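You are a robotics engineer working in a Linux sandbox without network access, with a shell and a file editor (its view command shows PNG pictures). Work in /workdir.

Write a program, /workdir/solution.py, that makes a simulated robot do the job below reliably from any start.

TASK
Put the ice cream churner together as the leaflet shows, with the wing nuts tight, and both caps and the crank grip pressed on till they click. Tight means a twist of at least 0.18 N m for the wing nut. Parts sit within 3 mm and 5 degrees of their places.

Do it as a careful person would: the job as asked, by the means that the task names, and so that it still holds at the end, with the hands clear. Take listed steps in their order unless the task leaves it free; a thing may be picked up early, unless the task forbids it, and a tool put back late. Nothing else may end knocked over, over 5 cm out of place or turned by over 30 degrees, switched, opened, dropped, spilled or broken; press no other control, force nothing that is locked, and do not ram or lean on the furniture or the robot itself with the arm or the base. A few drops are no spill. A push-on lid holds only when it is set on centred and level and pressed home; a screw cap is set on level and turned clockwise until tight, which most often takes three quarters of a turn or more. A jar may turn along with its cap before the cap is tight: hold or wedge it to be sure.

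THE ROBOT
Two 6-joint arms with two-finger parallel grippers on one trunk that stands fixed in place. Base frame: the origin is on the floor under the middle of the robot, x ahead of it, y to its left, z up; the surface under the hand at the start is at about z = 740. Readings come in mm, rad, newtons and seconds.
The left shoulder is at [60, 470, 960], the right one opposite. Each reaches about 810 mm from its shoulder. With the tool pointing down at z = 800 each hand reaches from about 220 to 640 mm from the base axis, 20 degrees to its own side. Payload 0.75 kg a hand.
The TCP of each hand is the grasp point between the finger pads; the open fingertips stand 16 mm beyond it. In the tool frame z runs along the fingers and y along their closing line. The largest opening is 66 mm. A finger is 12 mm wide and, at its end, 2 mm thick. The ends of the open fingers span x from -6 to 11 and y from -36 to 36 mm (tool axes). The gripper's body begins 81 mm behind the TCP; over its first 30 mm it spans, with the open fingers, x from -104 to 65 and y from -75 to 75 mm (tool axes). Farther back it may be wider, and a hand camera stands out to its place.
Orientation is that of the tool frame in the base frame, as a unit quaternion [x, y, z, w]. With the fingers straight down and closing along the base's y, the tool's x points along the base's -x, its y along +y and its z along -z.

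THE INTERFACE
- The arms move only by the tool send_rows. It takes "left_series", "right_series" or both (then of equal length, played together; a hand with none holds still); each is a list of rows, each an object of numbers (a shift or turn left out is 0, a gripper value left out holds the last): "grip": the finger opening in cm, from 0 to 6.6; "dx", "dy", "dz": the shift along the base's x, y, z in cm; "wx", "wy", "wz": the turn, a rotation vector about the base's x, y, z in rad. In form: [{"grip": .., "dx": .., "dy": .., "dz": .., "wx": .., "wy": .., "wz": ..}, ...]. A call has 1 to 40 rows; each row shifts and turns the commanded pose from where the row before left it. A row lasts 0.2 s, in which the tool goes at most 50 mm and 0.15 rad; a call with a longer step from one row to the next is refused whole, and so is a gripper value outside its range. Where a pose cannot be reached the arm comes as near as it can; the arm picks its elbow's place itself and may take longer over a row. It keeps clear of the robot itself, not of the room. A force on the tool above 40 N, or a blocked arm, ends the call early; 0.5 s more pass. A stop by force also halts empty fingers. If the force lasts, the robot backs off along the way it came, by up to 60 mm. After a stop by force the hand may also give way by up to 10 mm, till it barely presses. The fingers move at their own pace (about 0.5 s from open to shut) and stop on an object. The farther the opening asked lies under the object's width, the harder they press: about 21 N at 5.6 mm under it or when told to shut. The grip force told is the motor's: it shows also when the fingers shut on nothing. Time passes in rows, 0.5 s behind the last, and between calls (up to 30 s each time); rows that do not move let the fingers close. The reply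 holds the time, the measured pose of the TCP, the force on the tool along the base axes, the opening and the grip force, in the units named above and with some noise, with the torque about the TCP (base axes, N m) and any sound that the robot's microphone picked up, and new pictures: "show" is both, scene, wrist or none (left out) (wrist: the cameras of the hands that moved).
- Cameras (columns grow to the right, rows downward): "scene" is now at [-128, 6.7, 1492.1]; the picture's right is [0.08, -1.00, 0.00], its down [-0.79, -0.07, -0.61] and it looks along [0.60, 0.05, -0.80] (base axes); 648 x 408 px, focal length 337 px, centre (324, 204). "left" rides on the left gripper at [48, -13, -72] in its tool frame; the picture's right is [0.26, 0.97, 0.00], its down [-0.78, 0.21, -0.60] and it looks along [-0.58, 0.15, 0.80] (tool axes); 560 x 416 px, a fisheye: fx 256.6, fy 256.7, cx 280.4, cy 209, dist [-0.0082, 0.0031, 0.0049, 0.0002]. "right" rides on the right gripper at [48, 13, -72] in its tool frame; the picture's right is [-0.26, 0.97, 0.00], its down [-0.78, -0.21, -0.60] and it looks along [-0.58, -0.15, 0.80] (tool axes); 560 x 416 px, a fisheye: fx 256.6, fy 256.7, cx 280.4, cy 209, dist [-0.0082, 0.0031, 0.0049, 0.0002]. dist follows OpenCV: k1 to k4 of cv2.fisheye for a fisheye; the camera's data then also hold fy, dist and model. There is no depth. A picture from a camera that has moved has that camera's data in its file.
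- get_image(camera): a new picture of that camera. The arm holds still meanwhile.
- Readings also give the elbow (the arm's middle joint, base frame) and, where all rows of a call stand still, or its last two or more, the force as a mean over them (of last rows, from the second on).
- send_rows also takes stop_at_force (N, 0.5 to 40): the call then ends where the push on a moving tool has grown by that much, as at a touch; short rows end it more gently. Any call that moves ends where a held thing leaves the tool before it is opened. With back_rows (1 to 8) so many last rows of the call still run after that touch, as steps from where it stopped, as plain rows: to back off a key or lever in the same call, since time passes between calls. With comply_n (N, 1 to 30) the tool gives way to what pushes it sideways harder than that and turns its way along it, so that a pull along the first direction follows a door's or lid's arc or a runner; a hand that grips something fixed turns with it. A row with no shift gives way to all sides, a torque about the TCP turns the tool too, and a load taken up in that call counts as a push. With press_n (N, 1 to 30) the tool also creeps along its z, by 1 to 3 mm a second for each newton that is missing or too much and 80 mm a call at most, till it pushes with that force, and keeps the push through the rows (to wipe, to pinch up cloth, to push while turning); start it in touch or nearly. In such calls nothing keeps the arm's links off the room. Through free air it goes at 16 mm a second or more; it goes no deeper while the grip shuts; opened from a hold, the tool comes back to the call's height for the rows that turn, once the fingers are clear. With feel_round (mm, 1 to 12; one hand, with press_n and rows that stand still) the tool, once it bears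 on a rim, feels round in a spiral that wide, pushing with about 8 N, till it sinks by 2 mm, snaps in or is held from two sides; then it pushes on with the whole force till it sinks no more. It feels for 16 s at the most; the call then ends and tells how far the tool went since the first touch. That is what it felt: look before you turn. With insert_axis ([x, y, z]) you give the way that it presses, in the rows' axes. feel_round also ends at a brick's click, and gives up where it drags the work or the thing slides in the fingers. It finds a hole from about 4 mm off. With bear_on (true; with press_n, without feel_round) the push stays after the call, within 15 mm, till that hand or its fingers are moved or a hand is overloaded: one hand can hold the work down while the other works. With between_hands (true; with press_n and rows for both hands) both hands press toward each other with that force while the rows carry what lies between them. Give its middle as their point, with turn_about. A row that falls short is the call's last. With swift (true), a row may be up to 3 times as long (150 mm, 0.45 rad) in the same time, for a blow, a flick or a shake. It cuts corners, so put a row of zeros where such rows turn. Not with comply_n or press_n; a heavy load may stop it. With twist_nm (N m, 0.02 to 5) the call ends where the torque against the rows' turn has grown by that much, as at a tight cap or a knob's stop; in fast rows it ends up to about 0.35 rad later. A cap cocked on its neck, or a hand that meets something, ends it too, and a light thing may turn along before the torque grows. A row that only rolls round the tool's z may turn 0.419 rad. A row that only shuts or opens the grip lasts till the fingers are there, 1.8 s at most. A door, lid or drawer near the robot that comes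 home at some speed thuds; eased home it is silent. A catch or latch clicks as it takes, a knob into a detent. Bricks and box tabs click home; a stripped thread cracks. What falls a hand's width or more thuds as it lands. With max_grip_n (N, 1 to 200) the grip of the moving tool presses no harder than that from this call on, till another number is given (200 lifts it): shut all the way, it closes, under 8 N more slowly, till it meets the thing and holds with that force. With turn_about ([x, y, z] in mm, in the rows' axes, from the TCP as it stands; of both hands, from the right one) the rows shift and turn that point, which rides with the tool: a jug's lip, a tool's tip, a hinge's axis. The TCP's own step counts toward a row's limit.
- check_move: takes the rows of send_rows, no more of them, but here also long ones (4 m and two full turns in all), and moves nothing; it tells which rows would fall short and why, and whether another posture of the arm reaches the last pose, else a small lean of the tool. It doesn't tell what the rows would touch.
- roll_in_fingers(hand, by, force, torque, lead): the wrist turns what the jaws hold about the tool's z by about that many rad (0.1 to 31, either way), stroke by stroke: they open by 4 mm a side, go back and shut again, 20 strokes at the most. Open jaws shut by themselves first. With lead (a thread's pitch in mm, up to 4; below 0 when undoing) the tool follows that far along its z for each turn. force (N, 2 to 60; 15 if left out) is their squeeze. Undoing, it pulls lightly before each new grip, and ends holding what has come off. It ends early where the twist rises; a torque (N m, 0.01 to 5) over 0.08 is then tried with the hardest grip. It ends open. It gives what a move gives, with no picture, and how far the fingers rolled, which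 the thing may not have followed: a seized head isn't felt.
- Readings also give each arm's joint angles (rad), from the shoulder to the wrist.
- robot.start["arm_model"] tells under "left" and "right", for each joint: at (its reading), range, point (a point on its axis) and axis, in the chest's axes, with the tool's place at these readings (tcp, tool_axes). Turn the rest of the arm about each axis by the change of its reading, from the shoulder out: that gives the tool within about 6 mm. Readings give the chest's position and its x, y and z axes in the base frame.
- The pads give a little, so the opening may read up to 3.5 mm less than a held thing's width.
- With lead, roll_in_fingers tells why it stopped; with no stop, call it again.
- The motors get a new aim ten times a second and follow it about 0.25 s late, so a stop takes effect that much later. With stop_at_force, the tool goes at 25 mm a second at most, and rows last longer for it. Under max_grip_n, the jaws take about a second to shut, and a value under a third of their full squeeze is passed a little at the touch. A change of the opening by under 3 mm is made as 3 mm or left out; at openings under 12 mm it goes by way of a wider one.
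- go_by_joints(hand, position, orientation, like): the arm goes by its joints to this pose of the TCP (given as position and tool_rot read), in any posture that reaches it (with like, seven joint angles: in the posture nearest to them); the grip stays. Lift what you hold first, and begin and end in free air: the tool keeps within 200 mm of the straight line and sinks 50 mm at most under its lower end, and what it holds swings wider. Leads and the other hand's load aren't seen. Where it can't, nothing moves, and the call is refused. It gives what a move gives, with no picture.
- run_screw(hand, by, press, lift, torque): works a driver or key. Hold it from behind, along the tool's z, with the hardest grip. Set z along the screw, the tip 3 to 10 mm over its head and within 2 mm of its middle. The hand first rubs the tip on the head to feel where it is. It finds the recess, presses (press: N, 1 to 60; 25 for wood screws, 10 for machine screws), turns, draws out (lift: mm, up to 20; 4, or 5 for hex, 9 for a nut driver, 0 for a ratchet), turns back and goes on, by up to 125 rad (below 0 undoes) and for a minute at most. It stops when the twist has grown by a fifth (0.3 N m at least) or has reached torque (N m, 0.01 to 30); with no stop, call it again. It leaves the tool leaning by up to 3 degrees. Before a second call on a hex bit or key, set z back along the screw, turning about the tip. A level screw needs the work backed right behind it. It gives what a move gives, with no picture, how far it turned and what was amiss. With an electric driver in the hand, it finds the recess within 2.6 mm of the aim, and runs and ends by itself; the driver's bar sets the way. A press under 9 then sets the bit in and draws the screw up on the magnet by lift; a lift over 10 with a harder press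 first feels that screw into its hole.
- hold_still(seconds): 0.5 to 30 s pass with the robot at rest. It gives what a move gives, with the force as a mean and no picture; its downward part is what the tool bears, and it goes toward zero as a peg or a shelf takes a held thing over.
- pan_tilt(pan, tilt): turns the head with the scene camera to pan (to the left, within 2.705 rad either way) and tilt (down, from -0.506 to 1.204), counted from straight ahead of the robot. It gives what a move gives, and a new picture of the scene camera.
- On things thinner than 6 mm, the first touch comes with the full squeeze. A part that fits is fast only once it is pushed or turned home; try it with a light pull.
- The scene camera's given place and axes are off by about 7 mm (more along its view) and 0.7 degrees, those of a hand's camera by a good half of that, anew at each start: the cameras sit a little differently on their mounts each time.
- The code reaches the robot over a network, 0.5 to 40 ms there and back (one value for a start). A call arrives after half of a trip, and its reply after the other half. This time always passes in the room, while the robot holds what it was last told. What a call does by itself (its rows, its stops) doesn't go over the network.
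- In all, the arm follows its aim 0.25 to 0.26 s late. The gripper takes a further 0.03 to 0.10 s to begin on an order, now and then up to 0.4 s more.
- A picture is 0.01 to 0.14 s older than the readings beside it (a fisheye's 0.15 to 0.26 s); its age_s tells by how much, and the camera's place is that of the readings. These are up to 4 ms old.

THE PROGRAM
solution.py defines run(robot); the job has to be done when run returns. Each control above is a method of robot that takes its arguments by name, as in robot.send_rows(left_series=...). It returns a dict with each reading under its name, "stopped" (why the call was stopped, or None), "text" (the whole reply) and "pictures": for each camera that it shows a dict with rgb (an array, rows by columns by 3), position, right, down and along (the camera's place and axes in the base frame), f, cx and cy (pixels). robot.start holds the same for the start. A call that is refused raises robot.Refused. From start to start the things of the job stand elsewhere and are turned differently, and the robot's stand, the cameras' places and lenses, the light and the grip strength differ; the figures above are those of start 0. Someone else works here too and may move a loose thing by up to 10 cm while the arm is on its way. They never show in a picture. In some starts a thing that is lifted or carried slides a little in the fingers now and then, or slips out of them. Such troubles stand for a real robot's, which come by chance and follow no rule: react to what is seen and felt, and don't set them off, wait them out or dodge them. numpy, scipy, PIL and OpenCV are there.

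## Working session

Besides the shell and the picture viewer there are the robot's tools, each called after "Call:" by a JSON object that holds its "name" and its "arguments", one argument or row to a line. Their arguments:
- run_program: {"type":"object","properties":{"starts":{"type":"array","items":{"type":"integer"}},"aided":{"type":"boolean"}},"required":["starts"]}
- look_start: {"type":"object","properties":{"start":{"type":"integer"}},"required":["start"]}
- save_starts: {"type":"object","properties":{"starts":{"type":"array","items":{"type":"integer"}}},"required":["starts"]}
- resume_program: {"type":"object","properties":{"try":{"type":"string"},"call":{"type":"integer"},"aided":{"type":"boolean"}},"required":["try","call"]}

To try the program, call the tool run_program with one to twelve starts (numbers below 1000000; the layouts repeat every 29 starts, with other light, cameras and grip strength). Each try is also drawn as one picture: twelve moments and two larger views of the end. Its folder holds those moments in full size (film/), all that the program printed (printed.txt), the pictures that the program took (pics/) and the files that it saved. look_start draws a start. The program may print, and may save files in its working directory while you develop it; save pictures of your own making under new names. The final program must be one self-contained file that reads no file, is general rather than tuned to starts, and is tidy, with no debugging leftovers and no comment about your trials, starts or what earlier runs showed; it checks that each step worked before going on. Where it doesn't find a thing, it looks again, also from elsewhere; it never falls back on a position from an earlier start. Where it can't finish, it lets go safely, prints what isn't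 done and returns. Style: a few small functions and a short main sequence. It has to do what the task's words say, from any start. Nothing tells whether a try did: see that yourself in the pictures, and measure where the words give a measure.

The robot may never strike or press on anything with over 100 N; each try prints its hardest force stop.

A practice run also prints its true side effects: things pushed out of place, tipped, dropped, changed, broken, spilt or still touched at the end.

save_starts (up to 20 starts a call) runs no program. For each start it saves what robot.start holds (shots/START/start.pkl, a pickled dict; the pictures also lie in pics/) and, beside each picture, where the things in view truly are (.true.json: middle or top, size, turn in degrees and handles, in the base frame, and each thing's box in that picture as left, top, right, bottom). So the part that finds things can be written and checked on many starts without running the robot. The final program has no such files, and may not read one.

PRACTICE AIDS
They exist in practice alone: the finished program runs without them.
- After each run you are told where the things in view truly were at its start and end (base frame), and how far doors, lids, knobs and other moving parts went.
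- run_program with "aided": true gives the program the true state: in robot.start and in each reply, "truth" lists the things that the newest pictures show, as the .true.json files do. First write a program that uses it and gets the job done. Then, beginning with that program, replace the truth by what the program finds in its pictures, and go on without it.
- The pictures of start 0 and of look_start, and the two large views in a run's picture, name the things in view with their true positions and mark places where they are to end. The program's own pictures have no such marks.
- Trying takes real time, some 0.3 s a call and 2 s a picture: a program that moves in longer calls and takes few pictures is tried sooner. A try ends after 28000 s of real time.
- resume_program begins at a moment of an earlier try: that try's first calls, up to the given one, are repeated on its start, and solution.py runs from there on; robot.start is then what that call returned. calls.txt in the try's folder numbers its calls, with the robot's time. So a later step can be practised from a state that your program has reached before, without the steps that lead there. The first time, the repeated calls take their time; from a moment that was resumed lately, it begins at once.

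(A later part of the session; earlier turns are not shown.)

Call:
{"name": "run_program", "arguments": {
  "starts": [5,34]
}}

```text
start 5: the program ran to its end; ended at 222 s after 138 calls; force stops 0; side effects: none; picture: runs/009_start5/film.png
truly, at the start (base frame, mm): churn tub middle [325.0, 117.0, 823.0], turned -166.0 degrees; cold pack middle [513.0, 512.0, 789.0], turned -180.0 degrees; cold pack middle [361.0, 560.0, 789.0], turned -32.0 degrees; cold pack middle [556.0, 394.0, 789.0], turned 128.0 degrees; cold pack middle [467.0, 275.0, 789.0], turned 129.0 degrees; churn can middle [395.0, 439.0, 797.0], turned 8.0 degrees; churn dasher middle [246.0, 289.0, 826.0], turned 177.0 degrees; churn lid middle [240.0, 470.0, 753.0], turned -116.0 degrees; churn bridge middle [472.0, -157.0, 773.0], turned -83.0 degrees; small gear middle [521.0, 47.0, 750.0], turned 56.0 degrees; large gear middle [345.0, -238.0, 754.0], turned -1.0 degrees; wing nut middle [265.0, -362.0, 746.0], turned 109.0 degrees; wing nut middle [290.0, -91.0, 746.0], turned 53.0 degrees; white shaft cap middle [411.0, -12.0, 748.0], turned -27.0 degrees; black axle cap middle [371.0, -340.0, 748.0], turned 75.0 degrees; wooden crank grip middle [304.0, -150.0, 749.0], turned -178.0 degrees
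truly, at the end (base frame, mm): churn tub middle [325.0, 117.0, 823.0], turned -166.0 degrees; cold pack middle [513.0, 512.0, 789.0], turned -180.0 degrees; cold pack middle [361.0, 560.0, 789.0], turned -32.0 degrees; cold pack middle [556.0, 394.0, 789.0], turned 128.0 degrees; cold pack middle [467.0, 275.0, 789.0], turned 129.0 degrees; churn can middle [395.0, 439.0, 797.0], turned 8.0 degrees; churn dasher middle [246.0, 289.0, 826.0], turned 177.0 degrees; churn lid middle [240.0, 470.0, 753.0], turned -116.0 degrees; churn bridge middle [472.0, -157.0, 773.0], turned -83.0 degrees; small gear middle [521.0, 47.0, 750.0], turned 56.0 degrees; large gear middle [345.0, -238.0, 754.0], turned -1.0 degrees; wing nut middle [265.0, -362.0, 746.0], turned 109.0 degrees; wing nut middle [290.0, -91.0, 746.0], turned 53.0 degrees; white shaft cap middle [411.0, -12.0, 748.0], turned -27.0 degrees; black axle cap middle [371.0, -340.0, 748.0], turned 75.0 degrees; wooden crank grip middle [304.0, -150.0, 749.0], turned -178.0 degrees
sync [ 0.1  5.7  2.5  0.9 -0.3  0. ] 0.8
sync [-0.9  6.2 10.2  0.7 -4.7  0.6] 3.9
left 1 [ 1.5  7.1 16.9  0.5  2.1  6.9]
left 2 [  2.4   5.   20.1   7.1  -2.1 -10. ]
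left 3 [ 8.9 21.5 -1.3 -5.7 -0.  16.5]
left 4 [ 1.6  9.8  4.5  2.9 -1.4 -8.4]
left 5 [ 1.   2.2 19.8 -2.1 -1.2 13.2]
left 6 [ 5.   7.1 16.9 -4.6  2.  -7.1]
left 7 [-4.5 14.9  4.2  4.6 -3.7 -8.8]
left 8 [ 9.3 12.8  3.6 -6.9  3.1 10.7]
left 9 [ 6.6  4.  19.6 -8.3  0.7 -4.8]
left 10 [ -5.1   5.6  20.4  10.   -5.7 -11.3]
left 11 [ 3.7 12.4 13.8 -0.2  2.1  2.4]
left 12 [ 5.  17.2  3.7 -3.3 -2.1 -7.4]
left 13 [-3.6 13.   9.   3.3  1.4  6.5]
left 14 [ 6.1 33.1  1.5  1.2  2.7 -6.9]
left 15 [-14.3   7.5   0.8   6.9   3.   -6.2]
left 16 [ 1.2  6.5 16.  -1.8  1.9  3.3]
left 17 [-4.4  7.2  9.3 -0.8 -0.2 -6. ]
left 18 [-2.5  8.5 13.9  3.3 -0.9  5.7]
left 19 [-6.3 23.1  3.6 -5.6 -5.1 -7. ]
left 20 [  4.    4.   30.8  -1.3 -10.7   6.7]
left 21 [ 5.9 23.6  7.5 -3.2 -4.1 -6.5]
left 22 [ 0.4 17.5  0.8 -0.6  3.6  1.9]
left 23 [ 1.3  8.6 17.1 -3.3 -4.8 -8. ]
left 24 [  8.   20.4  -1.1 -11.2   5.8  13.3]
left 25 [-1.7  5.7 17.9 -0.7 -1.   8.3]
left 26 [ -2.2  18.3   3.    5.9  -1.4 -10.3]
right 1 [ 0.3  9.  15.8  3.4  6.8 -4.5]
right 2 [ 1.7 37.5 12.9 -3.3  2.9 -1.2]
right 3 [-5.5  9.1 21.3  2.2 -4.6  3.1]
right 4 [ 5.1 26.1 -0.1 -4.8 -2.8 -9.6]
right 5 [-4.9  4.5 24.4  0.9 -7.8  6.1]
right 6 [ 2.  13.  13.4  1.   2.3 -8.7]
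right 7 [-5.6 30.2 -6.2  1.4 10.8  1.8]
right 8 [-4.5 22.9  4.4  6.4 -1.1 -6.4]
right 9 [ 3.2  4.1 23.8 -6.  -6.1  5.3]
right 10 [-8.3 16.2  3.6  8.3  5.   0.2]
right 11 [ 1.   0.1  4.8 -2.9  2.2 -2.1]
right 12 [-3.5  6.1 14.2 -0.6  4.1 -4.4]
right 13 [-5.5 20.1 -1.1  0.   7.4 -0.2]
right 14 [ -1.8  17.6  -2.7   1.5   6.2 -10.4]
right 15 [-6.9  7.5 15.7  1.8  4.9 -6.5]
right 16 [-6.5 24.8 -4.6 -0.1  5.9 -3.5]
right 17 [ 2.6 18.  -2.6 -5.4 13.  -3.4]
right 18 [ -7.1  19.    0.1   5.1  11.9 -10.3]
right 19 [-2.3  4.5 26.2  0.6 -3.5 -4.2]
right 20 [ -5.8  24.8  -2.1   9.2   5.7 -13.8]
right 21 [  2.1  10.9  13.2   0.    8.4 -13.1]
right 22 [ 2.3  7.1 18.2  2.  -4.6 -0.3]
right 23 [ -1.8   8.3  18.7   0.8   1.3 -12.1]
right 24 [ -6.6  27.4   1.2   9.5   0.6 -14.7]
right 25 [ 4.3 26.8 10.7 -4.3  4.5  3.7]
right 26 [-10.7  13.6   3.3   8.6   4.5 -20. ]

start 34: the program ran to its end; ended at 222 s after 138 calls; force stops 0; side effects: none; picture: runs/009_start34/film.png
truly, at the start (base frame, mm): churn tub middle [325.0, 117.0, 823.0], turned -166.0 degrees; cold pack middle [513.0, 512.0, 789.0], turned -180.0 degrees; cold pack middle [361.0, 560.0, 789.0], turned -32.0 degrees; cold pack middle [556.0, 394.0, 789.0], turned 128.0 degrees; cold pack middle [467.0, 275.0, 789.0], turned 129.0 degrees; churn can middle [395.0, 439.0, 797.0], turned 8.0 degrees; churn dasher middle [246.0, 289.0, 826.0], turned 177.0 degrees; churn lid middle [240.0, 470.0, 753.0], turned -116.0 degrees; churn bridge middle [472.0, -157.0, 773.0], turned -83.0 degrees; small gear middle [521.0, 47.0, 750.0], turned 56.0 degrees; large gear middle [345.0, -238.0, 754.0], turned -1.0 degrees; wing nut middle [265.0, -362.0, 746.0], turned 109.0 degrees; wing nut middle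 [290.0, -91.0, 746.0], turned 53.0 degrees; white shaft cap middle [411.0, -12.0, 748.0], turned -27.0 degrees; black axle cap middle [371.0, -340.0, 748.0], turned 75.0 degrees; wooden crank grip middle [304.0, -150.0, 749.0], turned -178.0 degrees
truly, at the end (base frame, mm): churn tub middle [325.0, 117.0, 823.0], turned -166.0 degrees; cold pack middle [513.0, 512.0, 789.0], turned -180.0 degrees; cold pack middle [361.0, 560.0, 789.0], turned -32.0 degrees; cold pack middle [556.0, 394.0, 789.0], turned 128.0 degrees; cold pack middle [467.0, 275.0, 789.0], turned 129.0 degrees; churn can middle [395.0, 439.0, 797.0], turned 8.0 degrees; churn dasher middle [246.0, 289.0, 826.0], turned 177.0 degrees; churn lid middle [240.0, 470.0, 753.0], turned -116.0 degrees; churn bridge middle [472.0, -157.0, 773.0], turned -83.0 degrees; small gear middle [521.0, 47.0, 750.0], turned 56.0 degrees; large gear middle [345.0, -238.0, 754.0], turned -1.0 degrees; wing nut middle [265.0, -362.0, 746.0], turned 109.0 degrees; wing nut middle [290.0, -91.0, 746.0], turned 53.0 degrees; black axle cap middle [371.0, -340.0, 748.0], turned 75.0 degrees; wooden crank grip middle [304.0, -150.0, 749.0], turned -178.0 degrees
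sync [ 0.4  3.2  2.4 -0.5 -0.3  0.2] 0.8
sync [-0.4  9.7  9.6  1.3  0.4 -0.1] 3.5
left 1 [ 2.6  3.4 16.7 -1.8  3.9  8.5]
left 2 [ 2.   6.9 13.4  7.9 -0.4 -8.7]
left 3 [ 1.4 16.   5.6  1.3 -2.3  2.8]
left 4 [  0.5  15.2  -1.3   6.3   0.9 -10.4]
left 5 [-5.8 -1.6 25.2  1.7 -5.6  4.9]
left 6 [ 1.9  1.3 21.3 -3.3 -0.4 -7.2]
left 7 [-4.9 17.8  1.2  5.2 -1.9 -3.5]
left 8 [ 14.   11.8   3.8 -11.7   7.3  20.4]
left 9 [ 5.6  7.8 15.8 -7.7  2.2 -2.6]
left 10 [-4.8  5.5 19.5  5.5 -4.5 -7.5]
left 11 [ 3.7  6.8 22.8 -1.5 -2.6  5.8]
left 12 [ 4.9 18.   2.2 -5.4 -0.1 -4.8]
left 13 [-5.1  9.9 21.7 -2.2 -4.5  1.6]
left 14 [ 5.4 36.  -2.6  2.3  5.2 -5. ]
left 15 [-3.1 14.7  0.4 -1.8  0.8  6.6]
left 16 [-0.8 10.1  7.8 -2.2  3.1  2.2]
left 17 [ -5.3  14.7   1.  -10.3   2.4  -6. ]
left 18 [-9.3  6.8 24.  -0.  -6.8  0.5]
left 19 [-6.  20.5  7.  -4.2 -2.2 -4. ]
left 20 [ 2.9  5.7 21.7 -1.5 -3.5  6.3]
left 21 [  2.1  24.9   6.2  -1.4  -4.9 -12. ]
left 22 [-5.3 11.   7.4  3.5 -1.1 -3.4]
left 23 [ 3.   7.8 17.6 -1.4 -2.1 -9.1]
left 24 [ 5.3 24.   0.4 -2.7  1.1  7.1]
left 25 [-4.   5.8 17.8 -0.5 -5.3 11.6]
left 26 [  3.   19.7  -0.7   3.5   7.5 -11.7]
right 1 [-0.9 11.7 17.2  0.9  3.8 -3.5]
right 2 [ 3.5 35.  20.8 -2.9 -4.7  3.6]
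right 3 [-6.7  6.5 22.3  3.3 -7.7  4.4]
right 4 [ 3.3 27.  -0.6 -2.7  2.1 -0.9]
right 5 [-5.4 11.9 16.6  2.2 -1.4  3.9]
right 6 [-0.1 11.5 12.9  5.   1.4 -8.7]
right 7 [-0.7 26.9 -5.1 -5.9  9.8 11.4]
right 8 [-4.9 26.6  1.6  8.1  0.4 -5.7]
right 9 [ 2.9  7.6 19.4 -2.1 -2.5  8.9]
right 10 [-9.  19.6  5.9  6.  -2.4 -0.3]
right 11 [  7.2   3.8  -2.8 -12.8   2.1   7. ]
right 12 [-8.9  5.1 15.5  4.   4.6 -8. ]
right 13 [-3.2 18.3  4.9 -2.2  5.1  5.3]
right 14 [ 5.9 16.   3.1 -1.2 -3.4 -9.2]
right 15 [-8.  10.1 15.1  2.7  3.2  3.2]
right 16 [-3.4 21.1 -1.9 -2.7  5.7  1.7]
right 17 [ -1.5   1.7  37.5  -4.4 -15.7 -10.9]
right 18 [-4.7 15.8  0.8  4.   8.  -7.5]
right 19 [-0.6 10.  12.1 -4.8  3.  -2.1]
right 20 [ -7.5  23.7  -0.6   8.2   7.1 -13.1]
right 21 [ 1.2  7.4 22.4 -1.6  0.6 -7.5]
right 22 [ 0.8  8.8 17.4  3.5 -1.3  4.5]
right 23 [-1.4  4.7 26.5 -4.  -1.4 -6.5]
right 24 [-2.9 21.6  3.9  3.6  7.1 -5. ]
right 25 [ 4.9 25.6 12.8 -6.5  3.4  8.6]
right 26 [ -8.4  15.6   1.1   9.2   3.2 -17.9]
```

```bash
cd /workdir; ls runs; head -n 30 runs/009_start5/printed.txt | cut -c1-200
```

```text
002_start1
004_start0
005_start0
006_start5
007_start5
008_start5
009_start34
009_start5
sync [ 0.1  5.7  2.5  0.9 -0.3  0. ] 0.8
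sync [-0.9  6.2 10.2  0.7 -4.7  0.6] 3.9
left 1 [ 1.5  7.1 16.9  0.5  2.1  6.9]
left 2 [  2.4   5.   20.1   7.1  -2.1 -10. ]
left 3 [ 8.9 21.5 -1.3 -5.7 -0.  16.5]
left 4 [ 1.6  9.8  4.5  2.9 -1.4 -8.4]
left 5 [ 1.   2.2 19.8 -2.1 -1.2 13.2]
left 6 [ 5.   7.1 16.9 -4.6  2.  -7.1]
left 7 [-4.5 14.9  4.2  4.6 -3.7 -8.8]
left 8 [ 9.3 12.8  3.6 -6.9  3.1 10.7]
left 9 [ 6.6  4.  19.6 -8.3  0.7 -4.8]
left 10 [ -5.1   5.6  20.4  10.   -5.7 -11.3]
left 11 [ 3.7 12.4 13.8 -0.2  2.1  2.4]
left 12 [ 5.  17.2  3.7 -3.3 -2.1 -7.4]
left 13 [-3.6 13.   9.   3.3  1.4  6.5]
left 14 [ 6.1 33.1  1.5  1.2  2.7 -6.9]
left 15 [-14.3   7.5   0.8   6.9   3.   -6.2]
left 16 [ 1.2  6.5 16.  -1.8  1.9  3.3]
left 17 [-4.4  7.2  9.3 -0.8 -0.2 -6. ]
left 18 [-2.5  8.5 13.9  3.3 -0.9  5.7]
left 19 [-6.3 23.1  3.6 -5.6 -5.1 -7. ]
left 20 [  4.    4.   30.8  -1.3 -10.7   6.7]
left 21 [ 5.9 23.6  7.5 -3.2 -4.1 -6.5]
left 22 [ 0.4 17.5  0.8 -0.6  3.6  1.9]
left 23 [ 1.3  8.6 17.1 -3.3 -4.8 -8. ]
left 24 [  8.   20.4  -1.1 -11.2   5.8  13.3]
left 25 [-1.7  5.7 17.9 -0.7 -1.   8.3]
left 26 [ -2.2  18.3   3.    5.9  -1.4 -10.3]
right 1 [ 0.3  9.  15.8  3.4  6.8 -4.5]
right 2 [ 1.7 37.5 12.9 -3.3  2.9 -1.2]
```

```bash
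cd /workdir; ls; wc -l src/*.py *.py; ls runs
```

```text
__pycache__
calib.py
dev.py
dev2.py
kin.py
layouts.py
mdl.py
mont.py
pics
runs
shots
solution.py
src
start0
t1.py
t2.py
tab.py
tmp
undist.py
  118 src/fit.py
   75 src/geom.py
   56 src/kine.py
  121 src/shapes.py
   76 src/view.py
   64 calib.py
   36 dev.py
   40 dev2.py
   29 kin.py
   31 layouts.py
   32 mdl.py
   11 mont.py
   21 solution.py
   24 t1.py
   26 t2.py
   16 tab.py
   14 undist.py
  790 total
002_start1
004_start0
005_start0
006_start5
007_start5
008_start5
009_start34
009_start5
```

```bash
cd /workdir; cat src/geom.py src/shapes.py src/view.py src/fit.py src/kine.py
```

```text
import cv2
import numpy as np
from scipy.spatial.transform import Rotation

X, Y, Z = np.eye(3)
TABLE = 740.0


# ---------------------------------------------------------------- geometry

def unit(v):
    return v / np.maximum(np.linalg.norm(v, axis=-1, keepdims=True), 1e-9)


def norm(v):
    return float(np.linalg.norm(v))


def wrap(angle, period=2 * np.pi):
    return (angle + period / 2) % period - period / 2


def frame(at=(0, 0, 0), turn=(0, 0, 0)):
    """A pose (4 by 4) from a place and a rotation vector or matrix."""
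    pose = np.eye(4)
    turn = np.asarray(turn, float)
    pose[:3, :3] = turn if turn.ndim == 2 else cv2.Rodrigues(turn)[0]
    pose[:3, 3] = at
    return pose


def turned(axis, angle):
    return frame(turn=axis * angle)


def inv(pose):
    return frame(-pose[:3, :3].T @ pose[:3, 3], pose[:3, :3].T)


def apply(pose, points):
    return np.asarray(points, float) @ pose[:3, :3].T + pose[:3, 3]


def rotvec(pose):
    return Rotation.from_matrix(pose[:3, :3]).as_rotvec()


def yaw_of(pose):
    return np.arctan2(pose[1, 0], pose[0, 0])


def lean_of(pose):
    return np.arccos(np.clip(pose[2, 2], -1, 1))


def upright(x, y, yaw=0.0, z=TABLE):
    return frame((x, y, z), Z * yaw)


def nudged(pose, step):
    """The pose shifted by step[:3] and turned about its own origin by step[3:]."""
    return frame(pose[:3, 3] + step[:3], frame(turn=step[3:])[:3, :3] @ pose[:3, :3])


def gap(a, b):
    """The step that nudges pose a onto pose b."""
    return np.r_[b[:3, 3] - a[:3, 3], rotvec(b @ inv(a))]


def polar(radius, angles):
    return np.stack([radius * np.cos(angles), radius * np.sin(angles)], -1)


def circle(radius, count=32, at=(0, 0)):
    return polar(radius, np.arange(count) * 2 * np.pi / count) + at
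from geom import *


# ---------------------------------------------------------------- shapes

class Solid:
    """An outline that is either swept along z or spun about z, with its edges."""

    CELL = 0.25

    def __init__(self, outline, heights=None, place=np.eye(4), hollow=False):
        self.outline, self.heights, self.place = np.array(outline, float), heights, place
        self.hollow, self.raster = hollow, None
        side = unit(np.roll(self.outline, -1, 0) - self.outline)
        normals = side[:, ::-1] * (1, -1)
        ends, faces, sharp = self.swept(normals) if heights else self.spun(normals)
        self.ends, self.faces, self.sharp = apply(place, ends), faces @ place[:3, :3].T, sharp

    def swept(self, normals):
        low, high = (np.c_[self.outline, np.full(len(normals), z)] for z in self.heights)
        out = np.c_[normals, np.zeros(len(normals))]
        before, up = np.roll(out, 1, 0), np.tile(Z, (len(out), 1))
        ends = [(high, np.roll(high, -1, 0)), (low, np.roll(low, -1, 0)), (low, high)]
        faces = [(out, up), (out, -up), (out, before)]
        sharp = np.r_[np.ones(2 * len(out), bool), (out * before).sum(1) < 0.85]
        keep = len(out) if self.heights[0] == self.heights[1] else None
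        return (np.concatenate(ends, 1).swapaxes(0, 1)[:keep],
                np.concatenate([(up, up)] if keep else faces, 1).swapaxes(0, 1), sharp[:keep])

    def spun(self, normals, count=48):
        angles = np.arange(count) * 2 * np.pi / count
        half = np.pi / count

        def ring(point, shift=0.0):
            return np.c_[polar(point[0], angles + shift), np.full(count, point[1])]

        ends, faces, sharp = [], [], []
        for i, (a, b) in enumerate(zip(self.outline, np.roll(self.outline, -1, 0))):
            if a[0] > 0:
                ends.append((ring(a), ring(a, 2 * half)))
                faces.append((ring(normals[i], half), ring(normals[i - 1], half)))
                sharp += [normals[i] @ normals[i - 1] < 0.85] * count
            if a[0] + b[0] > 0 and abs(normals[i, 0]) > 0.1:
                ends.append((ring(a), ring(b)))
                faces.append((ring(normals[i], half), ring(normals[i], -half)))
                sharp += [False] * count
        return (np.concatenate(ends, 1).swapaxes(0, 1), np.concatenate(faces, 1).swapaxes(0, 1),
                np.array(sharp))

    def holds(self, points):
        """Which of the points lie inside."""
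        corner = self.outline.min(0) - 1
        if self.raster is None:
            cells = np.round((self.outline - corner) / self.CELL).astype(np.int32)
            self.raster = cv2.fillPoly(np.zeros(cells.max(0)[::-1] + 3, np.uint8), [cells], 1) > 0
        p = apply(inv(self.place), points)
        flat = p[..., :2] if self.heights else np.stack([np.hypot(p[..., 0], p[..., 1]), p[..., 2]], -1)
        cell = np.clip((flat - corner) / self.CELL + 0.5, 0, np.array(self.raster.shape[::-1]) - 1).astype(int)
        inside = self.raster[cell[..., 1], cell[..., 0]]
        if self.heights:
            inside &= (p[..., 2] > self.heights[0]) & (p[..., 2] < self.heights[1])
        return inside

    def blocks(self, points, eye):
        """Which of the points it hides from the eye."""
        low, high = self.ends.min((0, 1)), self.ends.max((0, 1))
        rays = unit(eye - points) + 1e-9
        a, b = (low - points) / rays, (high - points) / rays
        near, far = np.maximum(np.minimum(a, b).max(1), 1.5), np.maximum(a, b).min(1)
        hit = far > near
        if hit.any():
            steps = np.linspace(near[hit], far[hit], int(np.clip((far - near).max() / 1.0, 8, 120)))
            hit[hit] = self.holds(points[hit] + steps[..., None] * rays[hit]).any(0)
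        return hit


def spun(*profile, at=(0, 0)):
    """A turned piece from (radius, height) corners, outside upward first."""
    return Solid(profile, place=frame((*at, 0)))


def rod(radius, low, high, at=(0, 0), tip=0.0):
    top = [(radius, high - tip), (radius - tip, high)] if tip else [(radius, high)]
    return spun((0, low), (radius, low), *top, (0, high), at=at)


def box(x0, x1, y0, y1, z0, z1, place=np.eye(4)):
    return Solid([(x0, y0), (x1, y0), (x1, y1), (x0, y1)], (z0, z1), place)


def mark(outline, z):
    """A line on an upward face, such as the rim of a hole."""
    return Solid(outline, (z, z))


class Shape:
    """Solids that make up one thing, with points strewn along their edges."""

    def __init__(self, *solids, spacing=1.5):
        self.solids = solids
        self.ends, faces, sharp = (np.concatenate([getattr(s, key) for s in solids])
                                   for key in ("ends", "faces", "sharp"))
        lengths = np.linalg.norm(self.ends[:, 1] - self.ends[:, 0], axis=1)
        counts = np.ceil(lengths / spacing).astype(int)
        self.edge = edge = np.repeat(np.arange(len(counts)), counts)
        self.share = (np.arange(len(edge)) - (np.cumsum(counts) - counts)[edge] + 0.5) / counts[edge]
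        along = (self.ends[:, 1] - self.ends[:, 0])[edge]
        self.points = self.ends[edge, 0] + along * self.share[:, None]
        self.pieces = along / counts[edge, None]
        self.faces, self.sharp = faces[edge], sharp[edge]

    def blocks(self, points, eye):
        hidden = np.zeros(len(points), bool)
        for solid in self.solids:
            hidden[~hidden] = solid.blocks(points[~hidden], eye)
        return hidden

    def showing(self, eye):
        """The indices of the edge points that face the eye."""
        facing = np.einsum("nkj,nj->nk", self.faces, eye - self.points) > 0
        return np.flatnonzero(np.where(self.sharp, facing.any(1), facing[:, 0] != facing[:, 1]))
from shapes import *


# ---------------------------------------------------------------- pictures

class View:
    """One picture, with its lens and the pose of its camera."""

    def __init__(self, picture, pose=None):
        self.rgb = picture["rgb"]
        self.focal = np.array([picture["f"], picture.get("fy", picture["f"])])
        self.centre = np.array([picture["cx"], picture["cy"]]) - 0.5
        self.dist = picture.get("dist")
        axes = Rotation.from_matrix(np.array([picture[k] for k in ("right", "down", "along")]).T)
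        self.pose = frame(picture["position"], axes.as_matrix()) if pose is None else pose
        self.tone = cv2.GaussianBlur(np.sqrt(self.rgb.astype(np.float32) + 8), (0, 0), 0.6)
        self.clear = np.ones(self.rgb.shape[:2], np.uint8)
        if self.dist is not None:
            self.clear = cv2.circle(self.clear * 0, tuple(self.centre.astype(int)), 272, 1, -1)

    def bend(self, angle):
        return angle * (1 + sum(k * angle ** (2 * i + 2) for i, k in enumerate(self.dist)))

    def pixels(self, points):
        p = apply(inv(self.pose), points)
        if self.dist is None:
            return p[..., :2] / np.maximum(p[..., 2:], 1e-3) * self.focal + self.centre
        side = np.maximum(np.hypot(p[..., :1], p[..., 1:2]), 1e-9)
        return p[..., :2] / side * self.bend(np.arctan2(side, p[..., 2:])) * self.focal + self.centre

    def rays(self, pixels):
        p = (np.asarray(pixels, float) - self.centre) / self.focal
        side = np.maximum(np.linalg.norm(p, axis=-1, keepdims=True), 1e-9)
        angle = np.arctan(side) if self.dist is None else side * side / self.bend(side)
        return np.concatenate([p / side * np.sin(angle), np.cos(angle)], -1) @ self.pose[:3, :3].T

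    def on_level(self, pixels, z):
        """Where these pixels meet the level plane at height z."""
        rays = self.rays(pixels)
        return self.pose[:3, 3] + rays * (z - self.pose[2, 3]) / np.minimum(rays[..., 2:], -0.02)


def sample(image, pixels):
    spots = np.float32(pixels).reshape(-1, pixels.shape[-2], 2)
    values = cv2.remap(image, spots, None, cv2.INTER_LINEAR, borderMode=cv2.BORDER_CONSTANT)
    return values.reshape(pixels.shape[:-1] + image.shape[2:])


def visible_edges(view, shape, pose, others=(), most=500):
    """The indices of the edge points of a posed shape that the view shows."""
    eye = apply(inv(pose), view.pose[:3, 3])
    index = shape.showing(eye)
    index = index[sample(view.clear, view.pixels(apply(pose, shape.points[index]))) > 0] if len(index) else index
    index = index[::1 + len(index) // (2 * most)]
    for other, place in [(shape, pose), *others]:
        there = inv(place) @ pose
        lifted = shape.points[index] + 0.45 * unit(shape.faces[index].sum(1))
        index = index[~other.blocks(apply(there, lifted), apply(there, eye))]
    return index[::1 + len(index) // most]


def across(view, points, pieces):
    """Pixels of edge points, the directions across their edges and the pixel lengths they stand for."""
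    pixels = view.pixels(points)
    along = view.pixels(points + pieces) - pixels
    return pixels, unit(along)[:, ::-1] * (1, -1), np.linalg.norm(along, axis=1)


def contrast(view, pixels, normals, reach, step=0.5):
    """How sharply the picture changes across each edge, at offsets from -reach to reach."""
    offsets = np.arange(-reach - step, reach + 1.5 * step, step)
    line = pixels[:, None] + normals[:, None] * offsets[:, None]
    side = normals[:, None, ::-1] * (1, -1)
    tones = sum(sample(view.tone, line + side * s) for s in (-1.2, 0, 1.2)) / 3
    slope = np.linalg.norm(tones[:, 2:] - tones[:, :-2], axis=2) / (2 * step)
    return offsets[1:-1], slope * (sample(view.clear, line[:, 1:-1]) > 0)
from view import *


# ---------------------------------------------------------------- fitting shapes to pictures

BINS = 8


def edge_maps(view):
    """Edge strength by direction, at the blurs 4, 2 and 1 px."""
    if not hasattr(view, "maps"):
        gx, gy = (cv2.Sobel(view.tone, -1, i, 1 - i) / 8 for i in (1, 0))
        xx, xy, yy = (gx * gx).sum(2), (gx * gy).sum(2), (gy * gy).sum(2)
        strength = np.sqrt(xx + yy) + 1e-6
        layers = []
        for c, s in polar(1, np.arange(BINS) * np.pi / BINS):
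            aligned = np.float32((c * c * xx + 2 * c * s * xy + s * s * yy) / strength ** 2) ** 4
            layers.append(aligned * strength ** 2 / (strength ** 2 + 0.15) * view.clear)
        sharp = np.stack(layers, -1)
        view.maps = {1: sharp - 0.5 * cv2.blur(sharp, (9, 9))}
        for blur in (2, 4):
            wide = cv2.dilate(view.maps[1], np.ones((blur + 1, blur + 1)))
            view.maps[blur] = cv2.GaussianBlur(wide, (0, 0), blur * 0.6)
    return view.maps


class Trace:
    """The visible edge points of a posed shape, and how their pixels move with the pose."""

    def __init__(self, view, shape, pose, others=(), most=400):
        self.view, self.index = view, visible_edges(view, shape, pose, others, most)
        self.local, self.pieces = shape.points[self.index], shape.pieces[self.index]
        self.move_to(pose)

    def move_to(self, pose):
        points = apply(pose, self.local)
        self.pixels, self.normals, lengths = across(self.view, points, self.pieces @ pose[:3, :3].T)
        self.weights = np.minimum(lengths, 2 * np.median(lengths) if len(lengths) else 1)
        self.weights /= self.weights.sum() + 1e-9
        arms = points - pose[:3, 3]
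        shifts = np.array([np.broadcast_to(e, arms.shape) for e in (X, Y, Z)] + [np.cross(e, arms) for e in (X, Y, Z)])
        self.motion = (self.view.pixels(points + 1e-3 * shifts) - self.pixels) / 1e-3
        self.slopes = np.einsum("knj,nj->nk", self.motion, self.normals)

    def scores(self, steps, blur):
        """How well the edges lie on the picture's after each of these steps."""
        maps = edge_maps(self.view)[blur]
        spots = np.float32(steps) @ np.float32(self.motion.reshape(6, -1)) + np.float32(self.pixels.ravel() + 0.5)
        columns = np.clip(spots[:, 0::2], 0, maps.shape[1] - 1).astype(np.int32)
        rows = np.clip(spots[:, 1::2], 0, maps.shape[0] - 1).astype(np.int32)
        bins = np.round(np.arctan2(self.normals[:, 1], self.normals[:, 0]) * BINS / np.pi).astype(np.int32) % BINS
        return maps.take((rows * maps.shape[1] + columns) * BINS + bins) @ np.float32(self.weights)

    def misfits(self, reach):
        """For each point the offset of the nearest good edge, and the trust in it."""
        offsets, slope = contrast(self.view, self.pixels, self.normals, reach + 1)
        a, b, c = slope[:, :-2], slope[:, 1:-1], slope[:, 2:]
        places = offsets[1:-1] + 0.25 * (a - c) / np.minimum(a - 2 * b + c, -1e-6)
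        trust = ((b > a) & (b >= c)) * b ** 2 / (b ** 2 + 0.1) / (1 + (2 * places / reach) ** 2) ** 2
        best = np.arange(len(trust)), trust.argmax(1)
        return places[best], trust[best]


def search(traces, spread, offset, rng):
    """The step within the spread that lays the edges best, by a population that narrows down."""
    stiffness = sum((t.slopes @ spread).T * t.weights @ (t.slopes @ spread) for t in traces) / len(traces)
    reach = np.sqrt(np.trace(stiffness))
    crowd = rng.standard_normal((int(np.clip(reach * 250, 600, 4000)), spread.shape[1])) * 1.2 - offset
    crowd[0] = 0
    for blur, jitter in ((4, 2.5), (4, 1.5), (2, 1.2), (2, 0.8), (1, 0.6), (1, 0.3))[0 if reach > 4 else 2:]:
        merit = sum(t.scores(crowd @ spread.T, blur) for t in traces) * 100 - ((crowd + offset) ** 2).sum(1) / 2
        best = crowd[np.argsort(-merit)[:len(crowd) // 12]]
        shape = np.linalg.cholesky(np.linalg.inv(stiffness / jitter ** 2 + 4 * np.eye(len(stiffness))))
        crowd = np.r_[best, np.repeat(best, 10, 0) + rng.standard_normal((10 * len(best), len(shape))) @ shape.T]
    return crowd[0]


class Fit:
    """The pose of a shape as one or more views show it.

    The spread says how far the guess may be off: six deviations, or the columns of a matrix.
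    """

    def __init__(self, views, shape, guess, spread, others=(), wide=True):
        views = views if isinstance(views, list) else [views]
        spread = np.diag(spread)[:, np.array(spread) > 0] if np.ndim(spread) == 1 else spread
        self.pose, self.score, self.seen, self.known = guess, 0.0, 0, np.zeros((6, 6))
        offset, rng = np.zeros(spread.shape[1]), np.random.default_rng(0)
        for reaches in ((), (), (2.5, 2), (1.5, 1.2, 1.2))[0 if wide else 2:]:
            traces = [t for t in (Trace(v, shape, self.pose, others) for v in views) if len(t.index) > 11]
            if not traces:
                return
            if not reaches:
                offset = offset + search(traces, spread, offset, rng)
                self.pose = nudged(guess, spread @ offset)
            for reach in reaches:
                offset = offset + self.refine(traces, spread, offset, reach)
                self.pose = nudged(guess, spread @ offset)
                for trace in traces:
                    trace.move_to(self.pose)
        self.score = np.mean([t.misfits(2.0)[1] @ t.weights for t in traces])
        self.seen, self.strain = sum(len(t.index) for t in traces), norm(offset)

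    def refine(self, traces, spread, offset, reach):
        self.known, pull = np.zeros((6, 6)), np.zeros(6)
        for trace in traces:
            misfit, trust = trace.misfits(reach)
            weighted = trace.slopes.T * trust * trace.weights * 300
            self.known += weighted @ trace.slopes
            pull += weighted @ misfit
        return np.linalg.solve(spread.T @ self.known @ spread + np.eye(len(offset)), spread.T @ pull - offset)


def camera_spread(view, pose, shift, swing):
    """The spread of a thing's seeming pose when the camera's own is unsure."""
    arm = pose[:3, 3] - view.pose[:3, 3]
    return np.array([np.r_[e * shift, 0, 0, 0] for e in (X, Y, Z)]
                    + [np.r_[np.cross(e, arm), e] * swing for e in (X, Y, Z)]).T
from geom import *


# ---------------------------------------------------------------- kinematics

SIDES = {"left": 1, "right": -1}
UPPER, FORE, HAND = np.array([59.55, 0, 300]), 300.0, 199.75
LOWEST = np.array([-3.0, -1.78, 0.26, -3.0, -1.78, -3.0])
HIGHEST = np.array([3.0, 1.2, 3.0, 3.0, 2.14, 3.0])


def shoulder(side):
    return np.array([60, 470 * SIDES[side], 960.0])


def links(side, q):
    """The frames of the six joints and of the tool."""
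    steps = ((shoulder(side), Z, q[0]), (0 * X, Y, q[1]), (UPPER, Y, q[2] - np.pi / 2), (0 * X, X, q[3]),
             (FORE * X, Y, q[4]), (0 * X, X, q[5]), (HAND * X, Y, np.pi / 2))
    frames = [np.eye(4)]
    for at, axis, angle in steps:
        frames.append(frames[-1] @ frame(at, axis * angle))
    return frames[1:]


def forward(side, q):
    return links(side, q)[-1]


def jacobian(side, q):
    *joints, tool = links(side, q)
    axes = [joint[:3, i] for joint, i in zip(joints, (2, 1, 1, 0, 1, 0))]
    return np.array([np.r_[np.cross(a, tool[:3, 3] - j[:3, 3]), a] for a, j in zip(axes, joints)]).T


def backward(side, tool):
    """The joint angles for a tool pose, with the forearm rolled by less than a quarter turn."""
    wrist = tool[:3, 3] - HAND * tool[:3, 2] - shoulder(side)
    upper, span = norm(UPPER), norm(wrist)
    crank = np.arctan2(UPPER[0], UPPER[2])
    lift = np.arccos(np.clip((upper ** 2 + span ** 2 - FORE ** 2) / (2 * upper * span), -1, 1))
    fold = np.arccos(np.clip((upper ** 2 + FORE ** 2 - span ** 2) / (2 * upper * FORE), -1, 1))
    q = [np.arctan2(wrist[1], wrist[0]), np.arctan2(norm(wrist[:2]), wrist[2]) - lift - crank, np.pi - fold + crank]
    m = inv(turned(Z, q[0]) @ turned(Y, q[1] + q[2] - np.pi / 2)) @ tool @ turned(Y, -np.pi / 2)
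    roll = wrap(np.arctan2(m[1, 0], -m[2, 0]), np.pi)
    m = turned(X, -roll) @ m
    return np.array(q + [roll, np.arctan2(-m[2, 0], m[0, 0]), np.arctan2(-m[1, 2], m[1, 1])])


def tool_pose(at, heading, tilt=0.0, roll=0.0):
    """The tool pointing down, tilted toward the heading, then rolled about its own axis."""
    return frame(at, Z * heading) @ turned(Y, np.pi - tilt) @ turned(Z, roll)


def heading_to(side, point):
    return np.arctan2(point[1] - shoulder(side)[1], point[0] - shoulder(side)[0])
```

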